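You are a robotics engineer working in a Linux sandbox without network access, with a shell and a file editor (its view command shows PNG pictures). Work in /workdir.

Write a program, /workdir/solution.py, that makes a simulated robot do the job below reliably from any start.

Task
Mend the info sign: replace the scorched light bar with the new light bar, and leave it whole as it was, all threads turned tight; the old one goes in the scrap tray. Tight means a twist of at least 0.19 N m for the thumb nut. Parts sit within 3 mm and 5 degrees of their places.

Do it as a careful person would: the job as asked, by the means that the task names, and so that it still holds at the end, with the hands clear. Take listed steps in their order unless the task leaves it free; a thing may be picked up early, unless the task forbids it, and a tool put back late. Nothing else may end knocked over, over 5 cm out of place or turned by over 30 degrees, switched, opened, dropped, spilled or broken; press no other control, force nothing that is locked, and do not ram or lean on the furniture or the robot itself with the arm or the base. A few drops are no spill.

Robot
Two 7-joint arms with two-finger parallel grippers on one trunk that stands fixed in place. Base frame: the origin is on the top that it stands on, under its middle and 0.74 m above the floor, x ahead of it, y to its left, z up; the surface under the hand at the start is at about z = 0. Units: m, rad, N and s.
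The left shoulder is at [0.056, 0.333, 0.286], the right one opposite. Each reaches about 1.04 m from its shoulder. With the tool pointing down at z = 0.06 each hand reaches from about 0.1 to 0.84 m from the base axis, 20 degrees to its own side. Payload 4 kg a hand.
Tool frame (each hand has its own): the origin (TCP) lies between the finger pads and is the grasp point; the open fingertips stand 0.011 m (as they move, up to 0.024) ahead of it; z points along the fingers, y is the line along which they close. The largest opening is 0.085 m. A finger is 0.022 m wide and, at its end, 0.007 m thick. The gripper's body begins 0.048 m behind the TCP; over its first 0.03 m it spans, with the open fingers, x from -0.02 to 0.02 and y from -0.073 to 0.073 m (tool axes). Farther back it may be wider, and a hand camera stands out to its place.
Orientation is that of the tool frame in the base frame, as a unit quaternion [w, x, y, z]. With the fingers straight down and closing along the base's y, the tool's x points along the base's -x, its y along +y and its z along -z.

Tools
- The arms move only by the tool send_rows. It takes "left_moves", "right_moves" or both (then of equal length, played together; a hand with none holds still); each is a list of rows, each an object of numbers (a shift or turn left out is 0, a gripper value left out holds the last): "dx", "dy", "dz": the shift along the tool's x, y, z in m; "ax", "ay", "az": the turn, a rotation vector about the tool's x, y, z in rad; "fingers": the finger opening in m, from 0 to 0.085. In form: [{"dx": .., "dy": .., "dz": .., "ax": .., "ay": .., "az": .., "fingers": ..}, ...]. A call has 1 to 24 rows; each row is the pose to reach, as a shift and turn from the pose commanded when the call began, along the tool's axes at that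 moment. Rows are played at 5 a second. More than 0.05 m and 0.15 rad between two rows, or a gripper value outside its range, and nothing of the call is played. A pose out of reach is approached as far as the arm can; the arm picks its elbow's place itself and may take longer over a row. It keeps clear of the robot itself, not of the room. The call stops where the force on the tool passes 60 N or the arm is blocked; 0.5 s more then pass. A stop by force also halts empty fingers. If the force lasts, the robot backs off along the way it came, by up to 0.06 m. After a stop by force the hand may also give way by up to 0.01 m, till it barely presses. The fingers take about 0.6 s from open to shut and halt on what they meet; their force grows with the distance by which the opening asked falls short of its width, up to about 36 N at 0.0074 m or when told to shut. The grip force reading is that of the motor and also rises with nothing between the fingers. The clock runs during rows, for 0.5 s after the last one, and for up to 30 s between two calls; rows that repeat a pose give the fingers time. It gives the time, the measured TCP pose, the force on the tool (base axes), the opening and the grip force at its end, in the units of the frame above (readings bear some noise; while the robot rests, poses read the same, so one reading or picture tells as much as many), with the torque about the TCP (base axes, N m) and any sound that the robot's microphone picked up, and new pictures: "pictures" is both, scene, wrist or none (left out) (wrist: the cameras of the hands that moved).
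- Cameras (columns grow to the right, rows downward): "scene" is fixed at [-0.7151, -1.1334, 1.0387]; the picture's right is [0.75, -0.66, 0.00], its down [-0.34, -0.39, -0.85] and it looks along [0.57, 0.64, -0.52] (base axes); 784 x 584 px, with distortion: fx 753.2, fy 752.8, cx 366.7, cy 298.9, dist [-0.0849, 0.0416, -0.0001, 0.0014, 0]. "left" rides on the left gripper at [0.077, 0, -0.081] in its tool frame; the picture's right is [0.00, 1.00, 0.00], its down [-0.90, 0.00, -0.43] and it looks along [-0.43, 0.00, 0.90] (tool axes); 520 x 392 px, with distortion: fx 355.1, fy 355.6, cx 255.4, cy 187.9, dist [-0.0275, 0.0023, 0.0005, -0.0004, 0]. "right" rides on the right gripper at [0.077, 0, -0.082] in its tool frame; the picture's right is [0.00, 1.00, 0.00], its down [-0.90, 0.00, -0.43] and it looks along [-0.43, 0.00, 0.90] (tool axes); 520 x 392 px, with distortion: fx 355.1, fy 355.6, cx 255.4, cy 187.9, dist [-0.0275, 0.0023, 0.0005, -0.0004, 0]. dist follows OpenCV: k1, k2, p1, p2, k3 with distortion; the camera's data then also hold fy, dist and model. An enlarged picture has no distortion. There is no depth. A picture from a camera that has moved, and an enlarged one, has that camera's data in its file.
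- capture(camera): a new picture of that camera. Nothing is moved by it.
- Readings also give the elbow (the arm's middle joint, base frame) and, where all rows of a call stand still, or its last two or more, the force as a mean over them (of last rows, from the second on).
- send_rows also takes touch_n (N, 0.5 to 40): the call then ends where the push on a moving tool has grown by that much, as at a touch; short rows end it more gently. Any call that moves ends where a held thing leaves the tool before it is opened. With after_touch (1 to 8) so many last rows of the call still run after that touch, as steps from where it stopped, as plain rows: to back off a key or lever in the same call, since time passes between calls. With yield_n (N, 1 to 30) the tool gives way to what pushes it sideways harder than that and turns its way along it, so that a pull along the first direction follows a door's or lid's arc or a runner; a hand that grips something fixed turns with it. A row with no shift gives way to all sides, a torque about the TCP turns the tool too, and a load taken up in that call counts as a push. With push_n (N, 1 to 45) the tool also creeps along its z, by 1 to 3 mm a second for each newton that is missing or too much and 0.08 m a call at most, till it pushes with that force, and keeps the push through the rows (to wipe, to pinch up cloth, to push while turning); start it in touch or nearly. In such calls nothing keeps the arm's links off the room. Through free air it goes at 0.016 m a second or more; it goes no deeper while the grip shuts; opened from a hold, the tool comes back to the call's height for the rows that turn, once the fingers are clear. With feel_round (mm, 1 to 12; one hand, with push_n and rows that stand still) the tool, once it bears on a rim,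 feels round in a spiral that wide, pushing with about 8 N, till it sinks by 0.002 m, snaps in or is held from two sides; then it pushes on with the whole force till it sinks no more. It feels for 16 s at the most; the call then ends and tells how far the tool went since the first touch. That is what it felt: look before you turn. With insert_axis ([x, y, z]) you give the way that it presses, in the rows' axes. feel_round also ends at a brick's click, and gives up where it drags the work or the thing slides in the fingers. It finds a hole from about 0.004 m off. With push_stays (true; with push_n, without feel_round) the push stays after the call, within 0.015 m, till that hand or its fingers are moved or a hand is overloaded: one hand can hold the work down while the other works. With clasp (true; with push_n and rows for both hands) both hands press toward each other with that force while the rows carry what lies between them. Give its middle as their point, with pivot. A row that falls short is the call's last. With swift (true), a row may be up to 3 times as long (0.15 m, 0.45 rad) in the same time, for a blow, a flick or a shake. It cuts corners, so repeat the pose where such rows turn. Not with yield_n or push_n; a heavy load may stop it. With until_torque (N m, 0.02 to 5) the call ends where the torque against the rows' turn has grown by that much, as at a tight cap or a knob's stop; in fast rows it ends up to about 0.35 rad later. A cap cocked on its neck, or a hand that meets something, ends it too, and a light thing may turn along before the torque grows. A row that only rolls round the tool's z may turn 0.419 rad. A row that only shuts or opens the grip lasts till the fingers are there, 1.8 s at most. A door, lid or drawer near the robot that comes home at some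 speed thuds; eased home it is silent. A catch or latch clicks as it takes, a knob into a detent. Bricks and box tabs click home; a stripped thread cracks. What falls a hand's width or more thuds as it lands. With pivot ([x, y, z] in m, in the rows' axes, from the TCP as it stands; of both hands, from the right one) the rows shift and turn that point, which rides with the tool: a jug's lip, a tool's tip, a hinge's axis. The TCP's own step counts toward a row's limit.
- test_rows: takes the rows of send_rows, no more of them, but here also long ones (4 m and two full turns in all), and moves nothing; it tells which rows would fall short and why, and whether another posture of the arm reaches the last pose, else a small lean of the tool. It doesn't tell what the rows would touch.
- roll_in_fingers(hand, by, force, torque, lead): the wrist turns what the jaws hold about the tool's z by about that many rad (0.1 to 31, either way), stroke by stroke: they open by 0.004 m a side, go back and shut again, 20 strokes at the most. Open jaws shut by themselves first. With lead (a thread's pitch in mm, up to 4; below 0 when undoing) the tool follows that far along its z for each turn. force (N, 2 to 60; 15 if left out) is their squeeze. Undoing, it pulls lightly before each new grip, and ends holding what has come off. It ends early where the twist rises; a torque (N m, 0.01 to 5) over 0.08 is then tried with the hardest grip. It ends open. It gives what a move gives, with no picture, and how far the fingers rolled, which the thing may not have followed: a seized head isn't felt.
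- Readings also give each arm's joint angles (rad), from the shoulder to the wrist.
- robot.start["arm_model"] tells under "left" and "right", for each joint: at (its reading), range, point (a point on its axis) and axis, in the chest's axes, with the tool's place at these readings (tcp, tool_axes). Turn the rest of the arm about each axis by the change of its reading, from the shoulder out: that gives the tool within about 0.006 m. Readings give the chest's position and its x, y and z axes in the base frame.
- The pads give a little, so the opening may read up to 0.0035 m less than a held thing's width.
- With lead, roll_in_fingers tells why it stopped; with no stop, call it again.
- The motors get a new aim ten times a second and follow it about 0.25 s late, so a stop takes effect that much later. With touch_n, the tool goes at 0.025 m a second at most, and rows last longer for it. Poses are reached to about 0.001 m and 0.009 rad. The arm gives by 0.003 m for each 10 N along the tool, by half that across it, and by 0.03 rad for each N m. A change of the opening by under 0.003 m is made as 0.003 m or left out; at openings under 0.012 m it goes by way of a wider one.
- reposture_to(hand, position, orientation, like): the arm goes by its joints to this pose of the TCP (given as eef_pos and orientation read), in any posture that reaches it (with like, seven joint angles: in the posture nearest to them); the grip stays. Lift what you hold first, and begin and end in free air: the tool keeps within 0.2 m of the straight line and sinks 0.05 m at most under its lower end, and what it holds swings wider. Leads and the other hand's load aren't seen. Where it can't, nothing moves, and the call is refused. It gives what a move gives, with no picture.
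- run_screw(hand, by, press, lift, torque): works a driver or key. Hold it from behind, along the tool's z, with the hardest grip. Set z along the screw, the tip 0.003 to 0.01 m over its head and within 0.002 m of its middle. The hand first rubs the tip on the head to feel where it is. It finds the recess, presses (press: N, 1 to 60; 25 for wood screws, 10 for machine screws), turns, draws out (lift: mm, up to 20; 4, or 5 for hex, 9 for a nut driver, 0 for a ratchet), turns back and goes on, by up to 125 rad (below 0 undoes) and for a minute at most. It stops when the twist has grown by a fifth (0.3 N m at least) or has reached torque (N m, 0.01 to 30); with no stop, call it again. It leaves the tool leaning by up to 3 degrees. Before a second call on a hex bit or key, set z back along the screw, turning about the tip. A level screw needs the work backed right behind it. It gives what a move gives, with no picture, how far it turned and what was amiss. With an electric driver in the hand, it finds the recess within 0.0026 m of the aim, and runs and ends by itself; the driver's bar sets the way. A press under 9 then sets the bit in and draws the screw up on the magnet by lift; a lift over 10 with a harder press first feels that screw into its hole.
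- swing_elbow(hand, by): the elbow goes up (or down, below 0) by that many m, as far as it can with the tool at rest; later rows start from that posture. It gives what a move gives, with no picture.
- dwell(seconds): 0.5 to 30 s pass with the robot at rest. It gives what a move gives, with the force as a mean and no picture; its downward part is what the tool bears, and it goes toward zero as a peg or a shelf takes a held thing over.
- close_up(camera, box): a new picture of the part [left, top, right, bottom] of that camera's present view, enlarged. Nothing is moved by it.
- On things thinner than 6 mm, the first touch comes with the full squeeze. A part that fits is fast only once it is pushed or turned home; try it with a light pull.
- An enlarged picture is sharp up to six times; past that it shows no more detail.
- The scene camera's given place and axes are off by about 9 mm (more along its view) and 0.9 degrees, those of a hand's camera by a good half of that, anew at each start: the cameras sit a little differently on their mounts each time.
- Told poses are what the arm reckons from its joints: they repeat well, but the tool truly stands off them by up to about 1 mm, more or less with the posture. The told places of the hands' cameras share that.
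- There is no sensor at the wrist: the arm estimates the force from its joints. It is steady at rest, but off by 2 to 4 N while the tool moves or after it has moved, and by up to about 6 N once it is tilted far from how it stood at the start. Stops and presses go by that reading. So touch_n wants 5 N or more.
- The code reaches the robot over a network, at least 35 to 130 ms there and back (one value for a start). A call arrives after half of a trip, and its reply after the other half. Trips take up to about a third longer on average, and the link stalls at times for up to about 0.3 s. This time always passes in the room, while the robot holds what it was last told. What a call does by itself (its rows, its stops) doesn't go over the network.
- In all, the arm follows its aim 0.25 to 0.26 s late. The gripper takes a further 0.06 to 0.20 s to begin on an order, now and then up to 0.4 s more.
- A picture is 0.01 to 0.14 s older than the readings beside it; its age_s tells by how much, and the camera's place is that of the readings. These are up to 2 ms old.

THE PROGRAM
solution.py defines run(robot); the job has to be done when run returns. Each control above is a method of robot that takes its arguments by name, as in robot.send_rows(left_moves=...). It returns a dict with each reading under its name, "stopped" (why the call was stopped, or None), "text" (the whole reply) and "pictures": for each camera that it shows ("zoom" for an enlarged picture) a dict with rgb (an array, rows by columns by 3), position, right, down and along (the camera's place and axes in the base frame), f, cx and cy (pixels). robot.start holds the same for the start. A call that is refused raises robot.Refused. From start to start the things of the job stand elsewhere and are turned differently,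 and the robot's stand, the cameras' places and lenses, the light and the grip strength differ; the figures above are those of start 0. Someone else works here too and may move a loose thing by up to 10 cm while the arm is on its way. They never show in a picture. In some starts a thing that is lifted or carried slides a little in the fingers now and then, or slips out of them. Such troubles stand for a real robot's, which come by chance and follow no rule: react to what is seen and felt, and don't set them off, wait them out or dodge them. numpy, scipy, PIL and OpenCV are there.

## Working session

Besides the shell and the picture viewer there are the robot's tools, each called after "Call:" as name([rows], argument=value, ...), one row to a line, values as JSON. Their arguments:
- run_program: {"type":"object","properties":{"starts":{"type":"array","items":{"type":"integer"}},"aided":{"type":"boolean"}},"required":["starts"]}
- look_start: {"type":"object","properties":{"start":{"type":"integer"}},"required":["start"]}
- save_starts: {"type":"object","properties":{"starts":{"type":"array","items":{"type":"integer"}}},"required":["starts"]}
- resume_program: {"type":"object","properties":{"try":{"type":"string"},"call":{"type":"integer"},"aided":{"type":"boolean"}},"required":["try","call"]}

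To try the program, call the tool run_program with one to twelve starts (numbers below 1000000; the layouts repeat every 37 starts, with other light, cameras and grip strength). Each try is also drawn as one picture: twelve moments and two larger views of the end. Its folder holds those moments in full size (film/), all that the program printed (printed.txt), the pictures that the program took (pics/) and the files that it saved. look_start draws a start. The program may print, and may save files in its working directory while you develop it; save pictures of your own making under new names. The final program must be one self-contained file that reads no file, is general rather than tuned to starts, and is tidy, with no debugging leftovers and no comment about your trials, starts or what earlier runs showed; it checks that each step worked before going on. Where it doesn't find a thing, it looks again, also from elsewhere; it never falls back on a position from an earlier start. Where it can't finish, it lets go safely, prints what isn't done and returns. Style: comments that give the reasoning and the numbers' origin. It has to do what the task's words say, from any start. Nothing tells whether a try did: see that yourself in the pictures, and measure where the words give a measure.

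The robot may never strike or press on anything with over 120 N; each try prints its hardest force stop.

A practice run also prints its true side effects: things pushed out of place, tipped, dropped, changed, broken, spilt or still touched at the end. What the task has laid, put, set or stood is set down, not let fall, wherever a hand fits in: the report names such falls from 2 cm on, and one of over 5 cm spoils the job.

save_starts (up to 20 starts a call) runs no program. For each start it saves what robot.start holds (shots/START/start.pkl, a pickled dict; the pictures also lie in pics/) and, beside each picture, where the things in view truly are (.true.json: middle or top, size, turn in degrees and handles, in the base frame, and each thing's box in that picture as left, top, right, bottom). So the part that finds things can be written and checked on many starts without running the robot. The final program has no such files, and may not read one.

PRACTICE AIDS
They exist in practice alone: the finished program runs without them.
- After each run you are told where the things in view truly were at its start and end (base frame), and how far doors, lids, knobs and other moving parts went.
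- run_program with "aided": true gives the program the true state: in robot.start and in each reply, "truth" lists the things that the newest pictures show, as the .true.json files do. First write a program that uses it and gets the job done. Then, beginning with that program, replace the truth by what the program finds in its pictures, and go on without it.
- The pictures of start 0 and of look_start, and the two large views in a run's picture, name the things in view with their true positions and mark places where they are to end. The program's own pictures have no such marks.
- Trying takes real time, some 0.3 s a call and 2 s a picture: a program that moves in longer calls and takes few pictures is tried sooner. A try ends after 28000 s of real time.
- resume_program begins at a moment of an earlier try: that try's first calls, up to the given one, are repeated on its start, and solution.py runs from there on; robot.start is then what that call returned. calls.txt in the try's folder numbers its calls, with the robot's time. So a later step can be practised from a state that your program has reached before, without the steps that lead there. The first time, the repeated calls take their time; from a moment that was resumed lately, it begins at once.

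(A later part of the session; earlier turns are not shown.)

```bash
cd /workdir; cat src/d_arm.py
```

```text
# ---------------------------------------------------------------- the arms
# Lengths and limits are those of the robot's arm model. The right arm mirrors the left one.

SHOULDER = np.array([0.06, 0.33, 0.286])
UPPER_ARM, FOREARM, HAND = 0.4208, 0.3144, 0.3095
CRANK = 0.012           # the upper arm lies this far beside the shoulder and the forearm
JOINT_ENDS = np.array([3.054, 2.199, 3.054, 2.531, 3.054, 2.042, 3.054])
OPEN = 0.085            # the largest opening
CRUISE = 0.085          # things are carried this high: the sign with its nuts stands 0.061 high
DIP = 0.017             # how far a swing by the joints may sink under that, which leaves 7 mm
SHORTFALL = 0.004       # fingers that touch something this near to their aim still get a grip
ROLL_STEP = 0.41        # the most that a row may roll round the tool's z
ROW_KEYS = ("dx", "dy", "dz", "ax", "ay", "az")


class Trouble(Exception):
    """Something went otherwise than planned. The step is looked at afresh and tried again."""


# Reckoning on a blank picture or an empty choice fails with one of the other two. That too must end
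# in another try or in letting go safely.
SETBACKS = (Trouble, ValueError, cv2.error)


def pointing_down(x, y, z, yaw, tilt=0.0):
    """A tool pose whose camera looks along `yaw`. A tilt above zero leans the wrist that way too,
    which lifts the camera."""
    return level(x, y, z, yaw) @ motion(turn=(0, np.pi + tilt, 0))


def aimed_at(point, height, yaw, tilt):
    """The tool pose, at a height, whose camera has a point in the middle of its picture."""
    tool = pointing_down(0, 0, height, yaw, tilt)
    eye, ray = apply(tool, (0.077, 0, -0.082)), tool[:3, :3] @ (-0.43, 0, 0.90)    # as it is mounted
    return shifted(tool, point - eye - ray * (point[2] - eye[2]) / ray[2])


def turns(axis, angles):
    return Rotation.from_rotvec(np.outer(angles, np.eye(3)[axis])).as_matrix()


def gap_to_line(points, start, end):
    way = end - start
    share = np.sum((points - start) * way, -1) / np.sum(way * way, -1)
    return length(points - start - np.clip(share, 0, 1)[..., None] * way)


def hand_balls(opening):
    """Balls (x, y, z in the tool's frame, radius) that stand for fingers, knuckles, wrist, camera."""
    tip = finger_reach(opening) - 0.004
    half = [(x, opening / 2 + 0.004, tip, 0.004) for x in (-0.007, 0.007)]
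    half += [(0, opening / 2 + 0.006, tip - 0.025, 0.011), (0, 0.03 + 0.27 * opening, -0.062, 0.024)]
    wrist = [(0, 0, -back, 0.05) for back in (0.11, 0.17, 0.24, HAND)]
    return np.r_[half, np.multiply(half, (1, -1, 1, 1)), wrist, [(0.08, 0, -0.095, 0.035)]]


class Room:
    """What the arms keep clear of, besides each other."""

    # The arms' columns, and the foot and pole of the mast between them: two ends and a radius. The
    # robot itself keeps a wider berth round the upper part of a column.
    POSTS = [(SHOULDER * (1, side, low), SHOULDER * (1, side, 1), radius)
             for side in (1, -1) for low, radius in ((0, 0.055), (0.5, 0.078))] + [
        (np.zeros(3), 0.09 * UP, 0.07), (0.09 * UP, np.array([-0.15, 0, 0.9]), 0.04)]

    def __init__(self):
        self.leaflet = None

    def lowest_flight(self):
        """Until it is known where the leaflet stands, everything passes over its top."""
        return CRUISE - DIP if self.leaflet else SHEET_TOP + 0.04

    def gaps(self, points, things=()):
        """The distance from each point to the posts, the leaflet and some things on the bench."""
        gaps = np.min([gap_to_line(points, *ends) - radius for *ends, radius in self.POSTS], 0)
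        if self.leaflet:
            x, y, z = np.moveaxis(apply(inverse(self.leaflet.pose), points), -1, 0)
            before = (z * SHEET_LEAN - y * SHEET_TOP) / np.hypot(SHEET_LEAN, SHEET_TOP)
            outside = np.max([abs(x) - SHEET_WIDTH / 2, before, y - SHEET_FOOT, z - SHEET_TOP], 0)
            gaps = np.minimum(gaps, outside - 0.01)
        low = points[..., 2] < 0.15
        for thing in things:
            gaps[low] = np.minimum(gaps[low], thing.gaps(points[low]))
        return gaps


class Arm:
    """One arm with its hand and camera. The robot keeps an arm clear of itself but not of the room,
    so postures are worked out here and checked before they are asked for."""

    def __init__(self, robot, name, room):
        self.robot, self.name, self.room = robot, name, room
        self.side = 1 if name == "left" else -1
        self.mirror = np.diag([1.0, self.side, 1.0, 1.0])
        self.shoulder = SHOULDER * (1, self.side, 1)
        self.camera, self.other = Camera(), None
        self.resting = self.postures(pointing_down(0.2, self.side * 0.62, 0.45, -self.side * np.pi / 2))[0]
        self.load, self.hold = None, None    # the part in the fingers, and its pose in the tool's frame
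        self.shunned = []                    # poses that it failed to get to
        self.pressed = False                 # whether a push has taken its aim off the tool
        self.read(robot.start)

    def read(self, reply):
        w, x, y, z = reply[self.name + "_orientation"]
        self.pose = motion(reply[self.name + "_eef_pos"], Rotation.from_quat([x, y, z, w]).as_rotvec())
        self.joints = np.array(reply[self.name + "_joint angles"])
        self.force = np.array(reply[self.name + "_contact_force"])
        self.torque = np.array(reply[self.name + "_wrist_torque"])
        self.opening = reply[self.name + "_grip_width"]
        if self.load:
            self.load.pose = self.pose @ self.hold

    def bearing(self, point):
        """The direction in which a point lies from the shoulder."""
        x, y = point[:2] - self.shoulder[:2]
        return np.arctan2(y, x)

    # ---- reckoning

    def postures(self, tools):
        """Joint angles that reach some tool poses with the elbow straight up."""
        tools = self.mirror @ np.reshape(tools, (-1, 4, 4)) @ self.mirror
        out = tools[:, :3, 3] - HAND * tools[:, :3, 2] - SHOULDER
        bearing = np.arctan2(out[:, 1], out[:, 0])
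        bend = np.arccos(np.clip((length(out) ** 2 - UPPER_ARM ** 2 - FOREARM ** 2)
                                 / (2 * UPPER_ARM * FOREARM), -1, 1))
        lean = (np.arctan2(length(out[:, :2]), out[:, 2])
                - np.arctan2(FOREARM * np.sin(bend), UPPER_ARM + FOREARM * np.cos(bend)))
        wrist = turns(1, -lean - bend) @ turns(2, -bearing) @ tools[:, :3, :3]
        sign = np.where(wrist[:, 0, 2] < 0, -1, 1)    # of two ways, the one that rolls the forearm less
        return np.c_[-bearing, lean, 0 * lean, bend,
                     np.arctan2(sign * wrist[:, 1, 2], sign * wrist[:, 0, 2]),
                     sign * np.arccos(np.clip(wrist[:, 2, 2], -1, 1)),
                     np.arctan2(-sign * wrist[:, 2, 1], sign * wrist[:, 2, 0])]

    def chain(self, joints):
        """Elbows, wrists and tool poses at some joint angles."""
        q = np.reshape(joints, (-1, 7)).T
        upper = turns(2, -q[0]) @ turns(1, q[1])
        fore = upper @ turns(2, q[2]) @ turns(1, q[3])
        elbows = SHOULDER + upper @ (0, CRANK, UPPER_ARM)
        wrists = elbows + fore @ (0, -CRANK, FOREARM)
        tools = np.tile(np.eye(4), (len(elbows), 1, 1))
        tools[:, :3, :3] = fore @ turns(2, q[4]) @ turns(1, q[5]) @ turns(2, q[6] - np.pi)
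        tools[:, :3, 3] = wrists + HAND * tools[:, :3, 2]
        return elbows @ self.mirror[:3, :3], wrists @ self.mirror[:3, :3], self.mirror @ tools @ self.mirror

    def clearance(self, joints, balls, other_joints, things=(), floor=-np.inf):
        """For each posture, the least gap between anything else and the forearm or balls that ride
        with the tool."""
        elbows, wrists, tools = self.chain(joints)
        points = np.einsum("nij,mj->nmi", tools[:, :3, :3], balls[:, :3]) + tools[:, None, :3, 3]
        own = np.minimum(gap_to_line(points, self.shoulder, elbows[:, None]) - 0.05, points[..., 2] - floor)
        points = np.concatenate([points, np.linspace(elbows, wrists, 5, axis=1)], 1)
        elbow, wrist, tool = (place[0] for place in self.other.chain(other_joints))
        limbs = [(self.other.shoulder, elbow, 0.075), (elbow, wrist, 0.06), (wrist, tool[:3, 3], 0.12)]
        gaps = np.min([self.room.gaps(points, things)]
                      + [gap_to_line(points, *ends) - radius for *ends, radius in limbs], 0)
        return np.minimum(np.min(own - balls[:, 3], 1), np.min(gaps - np.r_[balls[:, 3], [0.045] * 5], 1))

    def strain(self, tools, opening, things=(), lifts=(0,)):
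        """How awkward it is to be at each tool pose and at some heights straight over it: 0 for
        comfortable, about 1 at a joint's end or next to an obstacle, infinite for impossible.
        Comfort means 0.35 rad and 2 cm to spare; the last 0.06 rad are left for corrections."""
        tools, balls = np.reshape(tools, (-1, 4, 4)), hand_balls(opening)
        total, first = np.zeros(len(tools)), self.postures(tools)
        floor = np.where(balls[:, 3] > 0.02, 0, -np.inf)    # only the fingers come close to the bench
        for lift in lifts:
            able = np.flatnonzero(np.isfinite(total))
            if not len(able):
                break
            joints = self.postures(raised(tools[able], lift))
            spare = np.minimum(np.min(JOINT_ENDS - abs(joints), 1), (joints[:, 3] - 0.15) / 2)
            spare[np.max(abs(joints - first[able]), 1) > 1.2] = 0    # the wrist would have to flip
            gap = np.full(len(able), -1.0)
            if np.any(spare > 0.06):
                gap[spare > 0.06] = self.clearance(joints[spare > 0.06], balls, self.other.resting, things, floor)
            cost = (np.maximum(1 - spare / 0.35, 0) ** 2 + np.maximum(1 - gap / 0.02, 0) ** 2
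                    + 0.5 * np.maximum(1 - abs(joints[:, 5]) / 0.35, 0) ** 2)    # a straight wrist
            total[able] = np.maximum(total[able], np.where(gap > 0, cost, np.inf))
        for pose in self.shunned:
            total += 2 * (length(tools[:, :2, 3] - pose[:2, 3]) < 0.05) * (tools[:, :3, 0] @ pose[:3, 0] > 0.9)
        return total

    def effort(self, tools):
        """The longest way that a joint has to go to each tool pose, in rad."""
        return np.max(abs(self.postures(tools) - self.joints), 1)

    def route(self, goal):
        """The shortest clear chain of postures to a pose, by up to two stops in the open."""
        stops = [self.joints, self.postures(goal)[0]]
        for near, far, swing, reach, height in itertools.product(
                stops[:2], stops[:2], (0, -0.35, 0.35), (0.32, 0.5), (0.14, 0.22, 0.33, 0.48)):
            ahead = self.postures(pointing_down(*self.shoulder[:2] + (reach, 0), height, 0))[0]
            stops.append(np.r_[near[0] + swing, ahead[1:6], far[6]])
        over_ends = self.postures([raised(end, height) for end in (self.pose, goal) for height in (0.08, 0.2)])
        stops += [joints for joints in over_ends if np.all(abs(joints) < JOINT_ENDS - 0.05) and joints[3] > 0.2]
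        balls, floor = hand_balls(self.opening), self.room.lowest_flight()
        if self.load:
            corners = apply(self.hold, self.load.shape.corners())
            balls = np.r_[balls, np.c_[corners, np.zeros(len(corners))]]

        def least_gap(joints):
            return self.clearance(joints, balls, self.other.joints, floor=floor).min()

        enough = min(0.01, least_gap(stops[:2]) - 0.003)
        clear = functools.cache(lambda a, b: least_gap(np.linspace(stops[a], stops[b], 40)) > enough)

        def distance(way):
            return sum(length(stops[a] - stops[b]) for a, b in zip(way, way[1:]))

        for count in range(3):
            ways = [(0, *between, 1) for between in itertools.permutations(range(2, len(stops)), count)]
            for way in sorted(ways, key=distance):
                if all(map(clear, way, way[1:])):
                    return [stops[index] for index in way]
        self.fail(goal, "finds no clear way")

    # ---- moving

    def command(self, call, **arguments):
        """Makes a call that moves this arm, and returns why it was stopped or refused, if it was."""
        try:
            reply = call(**arguments)
        except self.robot.Refused as refusal:
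            return str(refusal)
        self.read(reply)
        if self.load and self.opening < self.load.width - 0.005:    # the pads give by 3.5 mm at most
            part, self.load = self.load, None
            part.lost = True
            raise Trouble(f"the {part.name} slipped out of the fingers")
        return reply["stopped"]

    def send(self, rows, **options):
        self.pressed |= "push_n" in options
        return self.command(self.robot.send_rows, **{self.name + "_moves": rows}, **options)

    def reposture(self, tool, joints):
        """Goes by the joints to a tool pose, in the posture nearest to the given one."""
        self.pressed = False
        x, y, z, w = Rotation.from_matrix(tool[:3, :3]).as_quat().tolist()
        return self.command(self.robot.reposture_to, hand=self.name, position=tool[:3, 3].tolist(),
                            orientation=[w, x, y, z], like=joints.tolist())

    def settle(self):
        """A push leaves the aim some mm beside the tool, and rows count from the aim. Going to where
        the tool already is brings the two together."""
        if self.pressed:
            self.reposture(self.pose, self.joints)

    def grip(self, opening):
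        if abs(opening - self.opening) > 0.002:
            self.send([{"fingers": float(opening)}])

    def slide(self, goal, step=0.04, **options):
        """Goes straight to a pose. Returns True if a touch or a stop ended the move before that.
        The rows keep under the robot's limits: 0.05 m and 0.15 rad each, and 24 to a call."""
        while True:
            way = step_between(self.pose, goal)
            count = int(max(length(way[:3]) / step, length(way[3:]) / 0.13)) + 1
            rows = [dict(zip(ROW_KEYS, (way * k / count).tolist())) for k in range(1, min(count, 24) + 1)]
            if self.send(rows, **options):
                return True
            if count <= 24:
                self.check_arrival(goal)
                return False

    def check_arrival(self, goal):
        """Rows that fall short aren't reported as a stop. The limits are some five times the
        arm's usual miss."""
        miss = step_between(self.pose, goal)
        if length(miss[:3]) > 0.006 or length(miss[3:]) > 0.05:
            self.fail(goal, "fell short of its aim")

    def fail(self, goal, how):
        """Notes a pose that wasn't reached, so that the next try prefers another."""
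        self.shunned.append(goal)
        raise Trouble(f"the {self.name} arm {how}")

    def approach(self, goal, step=0.04):
        """Goes straight to a pose, slowly enough to stop at anything that is in the way. The force
        that counts as a touch is twice the error of its reading."""
        if self.slide(goal, step, touch_n=8) and length(self.pose[:3, 3] - goal[:3, 3]) > SHORTFALL:
            self.fail(goal, "met something on its way")

    def lowest_point(self):
        balls = hand_balls(self.opening)
        lowest = np.min(apply(self.pose, balls[:, :3])[:, 2] - balls[:, 3])
        if self.load:
            lowest = min(lowest, apply(self.load.pose, self.load.shape.corners())[:, 2].min())
        return lowest

    def rise(self):
        """Goes straight up until the hand and its load are clear of all that lies on the bench."""
        lacking = self.room.lowest_flight() + DIP - self.lowest_point()
        if lacking > 0.005:
            self.slide(raised(self.pose, lacking))

    def travel(self, goal):
        """Goes to a pose in the open, and arrives with the elbow up."""
        self.rise()
        if abs(self.joints[2]) > 0.3:    # long rolls swing the elbow out, and the way back would dip
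            self.command(self.robot.swing_elbow, hand=self.name, by=0.3)
        stops = self.route(goal)
        for start, end in zip(stops, stops[1:]):
            # Wide swings are made in parts, or the tool would stray too far from the straight line.
            count = int(np.max(abs(end - start) / (1.2, 1.2, 2.5, 2.5, 1.5, 0.8, 2.5))) + 1
            for joints in np.linspace(start, end, count + 1)[1:]:
                if self.reposture(self.chain(joints)[2][0], joints):
                    self.fail(goal, "couldn't go its way")
        self.check_arrival(goal)

    def rest(self):
        """Waits high up on its own side, where it is out of the other arm's way."""
        goal = self.chain(np.r_[self.resting[:6], np.clip(self.joints[6], -2, 2)])[2][0]
        if length(self.pose[:3, 3] - goal[:3, 3]) > 0.02:
            self.travel(goal)

    def look(self):
        picture = self.robot.capture(camera=self.name)["pictures"][self.name]
        return View(picture, self.camera, self.pose, self.opening)


def roll(start, end, sink=0.0):
    """Rows that roll the tool from one angle to another, while it goes `sink` along its z."""
    count = int(abs(end - start) / ROLL_STEP) + 1
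    return [{"az": float(start + (end - start) * k / count), "dz": float(sink * k / count)}
            for k in range(1, count + 1)]
```

```bash
cd /workdir; sed -n 1,425p src/e_job.py
```

```text
# ---------------------------------------------------------------- the job

HOVER = 0.10            # a hand looks from this far over a grasp, with the part and its seat in view
NEAR = 0.035            # and again from this far, where the open fingers are still clear of it
TRIES = 8               # at each step
SEATED = 0.002          # the task allows 3 mm; a part that rides on an edge is off by 4 mm or more
PITCH = 0.001           # of the thread
THREAD_TURNS = 6        # from where a nut's thread takes until it bears on the frame
TIGHT = 0.3             # N m: the 0.19 asked for, and the scatter of the readings on top
TUMBLED = 45 * DEG      # a part that is tilted more lies on its side or back
MEETING = (0.38, 0.0, 0.17)    # where the hands meet in a V: over the sign, and short of the leaflet
BENCH = Plan((-0.1, -0.85), (1.0, 0.85), 0.005)    # all that the hands reach


class Part(Thing):
    """A thing that gets carried. `grasps` are tool poses in its frame, each with a cost for being
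    less sure than the best. `entry` is how far over its seat it meets what guides it there."""

    def __init__(self, name, shape, seat, width, entry, grasps):
        super().__init__(shape, np.eye(4), name)
        self.seat, self.width, self.entry = seat, width, entry
        self.grasps, self.costs = map(np.array, zip(*grasps))
        self.gape = width + 0.012    # leaves the fingers room between two bars or beside the wall
        self.inside = None           # its pose in the sign's frame, while it sits there


def grasp(x, y, tip_height, yaw, tilt=0.0):
    """The tool pose that puts the lowest corner of the closed fingers at a height over a point."""
    tip = pointing_down(x, y, tip_height + 0.011 * abs(np.sin(tilt)), yaw, tilt)
    return tip @ motion((0, 0, -finger_reach(0)))


def make_nut(side):
    # The fingertips stay 1.5 mm over the frame's rail. The thread takes 6 mm over the seat, and
    # the bore's mouth is 3 mm deep.
    return Part("thumb nut", NUT, level(side * STUD_X, 0, RIM_Z + EAR), 2 * NUT_RADIUS, 0.009,
                [(grasp(0, 0, RAIL_TOP - EAR + 0.0015, yaw), 0) for yaw in np.arange(8) * np.pi / 4])


def make_frame():
    # Held off a long rail's middle, so that the camera sees a corner.
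    return Part("frame", FRAME, level(0, 0, RIM_Z), RAIL_WIDTH, STUD_TOP - RIM_Z,
                [(level(0, 0, 0, yaw) @ grasp(-0.045, y, 0.0025, 0), 0)
                 for yaw in (0, np.pi) for y in (-RAIL_Y, RAIL_Y)])


def make_face():
    # Held by the raised stem of the "i"; looking past the dot, the camera sees more of it.
    return Part("face", FACE, level(0, 0, FACE_Z), 0.022, RIM_Z - FACE_Z,
                [(grasp(0, -0.015, 0.008, -np.pi / 2), 0), (grasp(0, -0.015, 0.008, np.pi / 2), 0.1)])


def make_bar(name, shape):
    # Held 2 cm off its middle, the camera sees an end. Near an arm's column or at the end of its
    # reach it has to be taken with a leaning hand, or nearer to an end.
    return Part(name, shape, level(0, 0, SLOT_Z), BAR[1], 0.008,
                [(level(0, 0, 0, yaw) @ grasp(x, 0, 0.004, 0, tilt * DEG),
                  (tilt / 25) ** 2 + ((x + 0.02) / 0.06) ** 2)
                 for yaw in (0, np.pi) for x in (-0.05, -0.02, 0.02, 0.05)
                 for tilt in (-40, -32, -24, -12, 0, 10, 20, 30, 40)])


def rolled_over(height, angle):
    """The motion that rolls a part of some height backwards round its x, through its middle."""
    return motion((0, 0, height / 2), (-angle, 0, 0)) @ motion((0, 0, -height / 2))


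def stand_ins(nut):
    """Ways to take a nut that has rolled over backwards round its x, best first. Each is a plain
    block that stands for the nut, and the block's pose over the spot where it is let go."""
    quarters = round(tilt_of(nut.pose) / (np.pi / 2))
    x, y, z = np.array([nut.width, nut.width, NUT_HEIGHT])[[0, 2, 1] if quarters == 1 else [0, 1, 2]] / 2
    pose = nut.pose @ motion((0, 0, NUT_HEIGHT / 2), (quarters * np.pi / 2, 0, 0))
    # To turn it, the hand leans one way before a quarter turn and the other way after it, with the
    # fingertips 2 mm over the bench both times. Where there is no room for that, it is only moved.
    ways = [(2 * half, level(0, 0, z), [(grasp(0, 0, -0.004, yaw + end), 0) for end in (0, np.pi)])
            for half, yaw in ((x, np.pi / 2), (y, 0))]
    if abs(pose[2, 3] - z) < 0.0035:
        pose = relevel(pose, z)
        ways.insert(0, (2 * x, motion((0, 0, y), (np.pi / 2, 0, 0)), [
            (grasp(0, 0.002 - y + 0.011 * np.cos(tilt), 0.002 - z, np.sign(tilt) * np.pi / 2, tilt), 0)
            for tilt in (-30 * DEG, 60 * DEG)]))
    for width, release, grasps in ways:
        block = Part(nut.name, Shape([], [box(x, y, -z, z)]), None, width, 0.008, grasps)
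        block.pose = pose
        yield block, release


def relevel(pose, height):
    """A pose with its tilt taken out, at a given height."""
    return level(*pose[:2, 3], height, yaw_of(pose))


def merit(thing):
    """Ranks fits: many edge points are good, but a high share of them matters far more."""
    return thing.shown * thing.support ** 4


def likeliest(shape, views, plan):
    """Where a big shape is. Each view is fitted alone, since the cameras may not be calibrated yet;
    the clearest gives the pose, and all of them the support."""
    places = []
    for pose in search(shape, views, plan):
        fits = [fit(Thing(shape, pose), [view], reach=8) for view in views]
        place = Thing(shape, max(fits, key=merit).pose)
        place.shown = sum(one.shown for one in fits)
        place.support = sum(one.shown * one.support for one in fits) / max(place.shown, 1)
        places.append(place)
    return max(places, key=merit)


def same_way_round(pose, known):
    """Of a pose and its twin that is turned end for end, the one that is nearer to a known pose."""
    return pose @ level(0, 0, 0, np.pi * (pose[:3, 0] @ known[:3, 0] < 0))


def lies_at(shape, pose, place):
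    """Whether a shape lies flat at a place. Sideways, a seat holds it closer than the cameras tell."""
    off = apply(pose, shape.corners()) - apply(place, shape.corners())
    return abs(off[:, 2]).max() < SEATED and length(off[:, :2]).max() < 2 * SEATED


def is_scorched(pose, views):
    """Whether the bar at a pose is dark along its middle: the burn has a quarter of the ends' light."""
    middle, ends = (np.median([view.sample(GREEN, view.project(apply(pose, [[(x, 0, BAR[2]) for x in xs]])))
                               for view in views]) for xs in (np.linspace(-0.03, 0.03, 13), (-0.085, 0.085)))
    return middle < 0.5 * ends


def top_brightness(pose, views):
    """The darkest spot near the middle of a nut's top against the rest of it: 1 for the closed end,
    0.1 to 0.4 for the bore, and half way if no view faces it."""
    top = pose @ level(0, 0, NUT_HEIGHT)
    eyes = np.array([apply(inverse(top), view.pose[:3, 3]) for view in views])
    facing = eyes[:, 2] / length(eyes)
    if facing.max() < 0.3:
        return 0.7
    view = views[np.argmax(facing)]
    middle, ring = (view.sample(GREEN, view.project(apply(top, [np.c_[circle(radius), np.zeros(73)]])))
                    for radius in (0.0015, 0.008))
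    return middle.min() / np.median(ring)


class Job:
    """What is known of the things, and the steps of the work. Each step may be begun again from any
    state that a Trouble has left."""

    def __init__(self, robot):
        self.room = Room()
        self.arms = left, right = [Arm(robot, name, self.room) for name in ("left", "right")]
        left.other, right.other = right, left
        self.sign, self.tray = Thing(HOUSING, np.eye(4), "sign"), Thing(TRAY, np.eye(4), "scrap tray")
        self.nuts, self.frame, self.face = [make_nut(side) for side in (1, -1)], make_frame(), make_face()
        self.old_bar, self.new_bar = make_bar("scorched bar", OLD_BAR), make_bar("new bar", NEW_BAR)
        self.good_bars = [make_bar("light bar", NEW_BAR) for _ in SLOT_YS[1:]]
        self.parts = [*self.nuts, self.frame, self.face, self.old_bar, *self.good_bars]
        for part in self.parts:
            part.inside = part.seat
        self.parts.append(self.new_bar)
        self.bench = None    # where on BENCH things may be set down
        self.berth = None    # where the sign is worked on
        self.lay_by = None   # the place that is kept free for the frame, with the face on it
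        self.lookouts = itertools.cycle([(0.40, 0.8), (0.47, 0.4), (0.33, 1.15)])    # x and first yaw

    def things(self, but=None):
        """All things whose places are known."""
        return [thing for thing in (self.sign, self.tray, *self.parts) if thing is not but and not thing.lost]

    def use(self, arm):
        """Gets an arm ready to work, and the other one out of its way."""
        arm.other.rest()
        if not arm.load:
            arm.rise()
            arm.grip(OPEN)

    # ---- looking

    def survey(self, height):
        """Views all round from over either half of the bench, each time from other places."""
        views, (ahead, first) = [], next(self.lookouts)
        for arm in self.arms:
            self.use(arm)
            yaws = arm.side * (first + np.arange(4) * np.pi / 2)
            tools = [pointing_down(ahead, arm.side * 0.30, height, yaw) for yaw in yaws]
            for tool in tools if arm.joints[6] > 0 else tools[::-1]:
                arm.travel(tool)
                views.append(arm.look())
        return views

    def look_at(self, point, height, yaws=np.arange(16) * np.pi / 8, arms=None, tilt=0.0):
        """A view with a point in its middle, from a height and along the handiest of some yaws."""
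        tools = [aimed_at(point, height, yaw, tilt) for yaw in yaws]
        arms = arms or [arm for arm in self.arms if not arm.load]
        costs = np.array([arm.strain(tools, OPEN) + 0.1 * arm.effort(tools) for arm in arms])
        if not np.isfinite(costs).any():
            return []
        which, best = np.unravel_index(np.argmin(costs), costs.shape)
        self.use(arms[which])
        arms[which].travel(tools[best])
        return [arms[which].look()]

    def look_round(self, point, height, count, arms=None, first=0.0, tilt=0.0):
        """Views of a point from a number of sides, as far as the arms get there."""
        views = []
        for yaw in first + np.arange(count) * 2 * np.pi / count:
            views += self.look_at(point, height, yaw + np.linspace(-0.6, 0.6, 5), arms, tilt)
        return views

    def assembly(self):
        """The sign as it now looks."""
        if self.face.inside is None:
            shape = sum((CRADLES.at(level(0, y, SLOT_Z)) for y in SLOT_YS), HOUSING)
        else:
            rim = HOUSING if self.frame.inside is None else FRAME.at(self.frame.inside)
            shape = rim + FACE.at(self.face.inside)
        return Thing(shape, relevel(self.sign.pose, 0))

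    def move_sign(self, pose):
        """Notes a new pose of the sign, and with it of all parts that sit in it."""
        self.sign.pose = pose
        for part in self.parts:
            if part.inside is not None:
                part.pose = pose @ part.inside

    def measure(self, thing, views, hampered=False):
        """Brings a thing's pose up to date; it counts as lost if the views don't bear it out. A view
        that is `hampered` by a load and its shadow may only refine what is known, and counts only
        if it is clear one way or the other."""
        if not len(thing.shape.edges):
            return
        spread = STEADY if hampered else LOOSE if thing.rest is None else LYING
        if thing is self.sign:
            found = fit(self.assembly(), views, spread, others=self.things(thing))
        else:
            found = self.refit(thing, views, spread)
        if hampered and (found.shown < 45 or 0.45 < found.support < 0.7):
            return
        if found.support < 0.6 or found.shown < 12:
            thing.lost = True
            raise Trouble(f"the {thing.name} isn't where it was")
        if thing is self.sign:
            self.move_sign(found.pose)
        else:
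            thing.pose = found.pose

    def refit(self, thing, views, spread, start=None, reach=12):
        """A new fit of a thing, begun where it is thought to be unless another pose is given."""
        if start is None:
            start = thing.pose if thing.rest is None else relevel(thing.pose, thing.rest)
        # A fit may have caught on the wrong diodes, which costs it a quarter of its merit or more.
        # With no end of the bar in view all fit alike, and then the place that is known stays.
        slips = (0, -LED_PITCH, LED_PITCH) if thing.shape is NEW_BAR else (0,)
        fits = [fit(Thing(thing.shape, start @ motion((slip, 0, 0))), views, spread, reach, self.things(thing))
                for slip in slips]
        best = max(fits, key=merit)
        return best if merit(best) > 1.2 * merit(fits[0]) else fits[0]

    def get_bearings(self):
        """Finds everything, and calibrates both cameras on the closed sign."""
        views = self.survey(0.45)
        for arm in self.arms:
            balance_colours(arm.camera, [view for view in views if view.camera is arm.camera])
        sign = likeliest(SIGN, views, BENCH)
        leaflet = likeliest(LEAFLET, views, Plan(BENCH.low, BENCH.high, 0.01))
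        for name, found in (("sign", sign), ("leaflet", leaflet)):
            if found.support < 0.5:    # the cameras' errors still cost up to a third of it
                raise Trouble(f"the {name} wasn't found")
        self.room.leaflet = leaflet
        for arm in self.arms[::-1]:
            self.calibrate(arm, sign)
        self.move_sign(sign.pose)
        for view in views:
            view.refresh()
        fit(leaflet, views, reach=8)
        self.map_bench(views)
        for thing in (self.tray, self.new_bar):
            thing.lost = True
        for thing in (self.tray, self.new_bar):
            self.identify(thing, views, BENCH)
        self.berth = self.choose_berth()

    def calibrate(self, arm, sign):
        """Views from three sides and two heights tell a camera's mount apart from the sign's pose."""
        centre = sign.pose[:3, 3] + RIM_Z * UP
        far = self.look_round(centre, 0.32, 3, [arm])
        near = self.look_round(centre, 0.15, 3, [arm])
        if len(far) > 1 and near:
            fit(sign, far, reach=20, calibrate=True)
            sign.pose = relevel(sign.pose, 0)
            fit(sign, far + near, calibrate=True)
        if len(far) < 2 or not near or sign.support < 0.8:
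            arm.camera.mount = np.eye(4)
            raise Trouble(f"the {arm.name} camera's views of the sign don't agree")

    def map_bench(self, views):
        """The bare wood that the sign stands on. That leaves out the floor, the next bench beyond
        its seam and, with all behind the leaflet, the back board."""
        wood = cv2.medianBlur(bare_bench(views, BENCH).astype(np.uint8), 3)
        wood[apply(inverse(self.room.leaflet.pose), BENCH.points())[..., 1] > 0.09] = 0
        _, pieces = cv2.connectedComponents(cv2.erode(wood, np.ones((3, 3))), connectivity=4)
        around = pieces[(length(BENCH.xy - self.sign.pose[:2, 3]) < 0.2) & (pieces > 0)]
        if not len(around):
            raise Trouble("no bare bench was found")
        self.bench = pieces == np.bincount(around).argmax()

    def is_possible(self, thing, guess):
        """A lost thing can't be in the bench or in something else, such as its twin, and can't float."""
        middles, corners = apply(guess.pose, guess.shape.boxes.mean(1)), apply(guess.pose, guess.shape.corners())
        others = self.things(thing)
        borne = corners[:, 2].min() < 0.015 or any(other.gaps(corners).min() < 0.03 for other in others)
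        return borne and middles[:, 2].max() > 0 and all(other.gaps(middles).min() > 0 for other in others)

    def guesses(self, thing, views, plan, heights):
        """The likeliest places of a lost thing, best first."""
        others = self.things(thing)
        shapes = [thing.shape, BARE_BAR] if thing.shape in (OLD_BAR, NEW_BAR) else [thing.shape]
        guesses = [fit(Thing(shape, pose), views, LOOSE, 6, others) for shape in shapes for height in heights
                   for pose in search(shape, views, plan, height, others, most=8)]
        best = []
        for guess in sorted(guesses, key=merit, reverse=True):
            is_new = all(length((guess.pose - other.pose)[:2, 3]) > 0.01 for other in best)
            if self.is_possible(thing, guess) and is_new:
                best.append(guess)
        return best[:4]

    def look_aslant(self, point, yaw):
        """Views along a yaw and against it that look down at 45 degrees, so that they show walls."""
        return self.look_round(point, point[2] + 0.1, 2, first=yaw, tilt=-20 * DEG)

    def recognise_nut(self, nut, guess, views):
        """A nut may stand or lie in any way. The dark bore tells its underside from its top."""
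        others, free = self.things(nut), LOOSE / NUT.freedom
        standing = fit(Thing(NUT, guess.pose), views, LOOSE, 20, others)
        starts = [level(0, 0, 0, yaw) @ rolled_over(NUT_HEIGHT, np.pi / 2) for yaw in np.arange(4) * np.pi / 4]
        tilted = max((fit(Thing(NUT, standing.pose @ start), views, free, others=others)
                      for start in [np.eye(4), *starts]), key=merit)
        # With more freedom any outline fits a little better, so a tilt has to be borne out clearly.
        found, spread = (tilted, free) if merit(tilted) > 1.7 * merit(standing) else (standing, LOOSE)
        if found.support > 0.7:
            views = self.look_aslant(found.pose[:3, 3], np.arctan2(*found.pose[1::-1, 2])) or views
            fit(found, views, spread, others=others)
        flipped = found.pose @ rolled_over(NUT_HEIGHT, np.pi)
        found.pose = max(found.pose, flipped, key=lambda pose: top_brightness(pose, views))
        if tilt_of(found.pose) > TUMBLED:
            found.pose = found.pose @ level(0, 0, 0, np.arctan2(found.pose[2, 0], -found.pose[2, 1]))
        return found

    def recognise_bar(self, bar, guess, views):
        """A bar that shows no diodes from above is looked at from both sides. If it shows none
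        there either, it lies on its back."""
        found = self.refit(bar, views, LOOSE, guess.pose, reach=20)
        if found.support > 0.75 and is_scorched(found.pose, views) == (bar is self.old_bar):
            return found
        found = fit(Thing(BARE_BAR, guess.pose), views, LOOSE, 20, self.things(bar))
        if found.support > 0.7 and self.is_possible(bar, found):
            views = self.look_aslant(found.pose[:3, 3], yaw_of(found.pose) + np.pi / 2)
            quarter = rolled_over(ROD, np.pi / 2)
            sides = [found.pose @ level(0, 0, 0, yaw) @ quarter for yaw in (0, np.pi)]
            best, side = max(((self.refit(bar, views, LYING, side), side) for side in sides),
                             key=lambda pair: merit(pair[0]))
            found.pose = side if best.support > 0.38 else side @ quarter    # 0.6 with diodes, 0.2 without
        return found

    def identify(self, thing, views, plan, heights=(0.0,)):
        """Looks closely, from two sides, at the likeliest places of a lost thing until one bears
        it out. It may have come to lie aslant or on something else."""
        for guess in self.guesses(thing, views, plan, heights):
            close = self.look_round(guess.pose[:3, 3], 0.2, 2)
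            if not close:
                continue
            if thing.shape is NUT:
                found = self.recognise_nut(thing, guess, close)
            elif thing.shape in (OLD_BAR, NEW_BAR):
                found = self.recognise_bar(thing, guess, close)
            else:
                start = guess.pose if thing is self.face else same_way_round(guess.pose, thing.pose)
                found = self.refit(thing, close, LOOSE, start, reach=20)
            if found.support > 0.7 and found.shown > 20 and self.is_possible(thing, found):
                corners = thing.shape.corners()
                on_bench = abs(apply(found.pose, corners) - corners)[:, 2].max() < 0.003
                thing.pose, thing.rest, thing.lost = found.pose, 0.0 if on_bench else None, False
                return
        raise Trouble(f"the {thing.name} wasn't found")

    def find(self, thing):
        """Looks for a lost thing round where it last was, and then over the whole bench."""
        place = thing.pose[:3, 3] * (1, 1, 0)
        views, plan = self.look_round(place, 0.36, 3), Plan.round(place, 0.25)
        if thing is self.sign:
            self.move_sign(same_way_round(likeliest(self.assembly().shape, views, plan).pose, thing.pose))
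            thing.lost = False
            return self.measure(thing, views)
        heights = (0.0,) if thing is self.tray else (0.0, RIM_Z / 2, RIM_Z)
        try:
            self.identify(thing, views, plan, heights)
        except Trouble:
            self.identify(thing, self.survey(0.40), BENCH, heights)
        thing.inside = None
        if thing.shape is NUT:
            x, y, z = (inverse(self.sign.pose @ thing.seat) @ thing.pose)[:3, 3]
            if np.hypot(x, y) < 0.003 and z < NUT_HEIGHT:    # it is on its stud
                thing.inside = raised(thing.seat, np.clip(z, 0, PITCH * THREAD_TURNS))

    def tell_bars_apart(self):
        """Finds which of the three slots holds the scorched bar; the new one will go there."""
        views = self.look_at(self.sign.pose[:3, 3], 0.22)
        seats = [level(0, y, SLOT_Z) for y in SLOT_YS]
        bars = [self.old_bar, *self.good_bars]
        for bar, seat in zip(bars, seats):
            bar.inside = seat
        self.move_sign(self.sign.pose)
        self.measure(self.sign, views)
        scorched = [is_scorched(self.sign.pose @ seat, views) for seat in seats]
        if sum(scorched) != 1:
            raise Trouble("it isn't clear which bar is scorched")
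        for bar, index in zip(bars, np.argsort(scorched)[::-1]):
            bar.seat = bar.inside = seats[index]
        self.new_bar.seat = self.old_bar.seat
        self.move_sign(self.sign.pose)

    # ---- choosing

    def spots(self, part, most=400):
```

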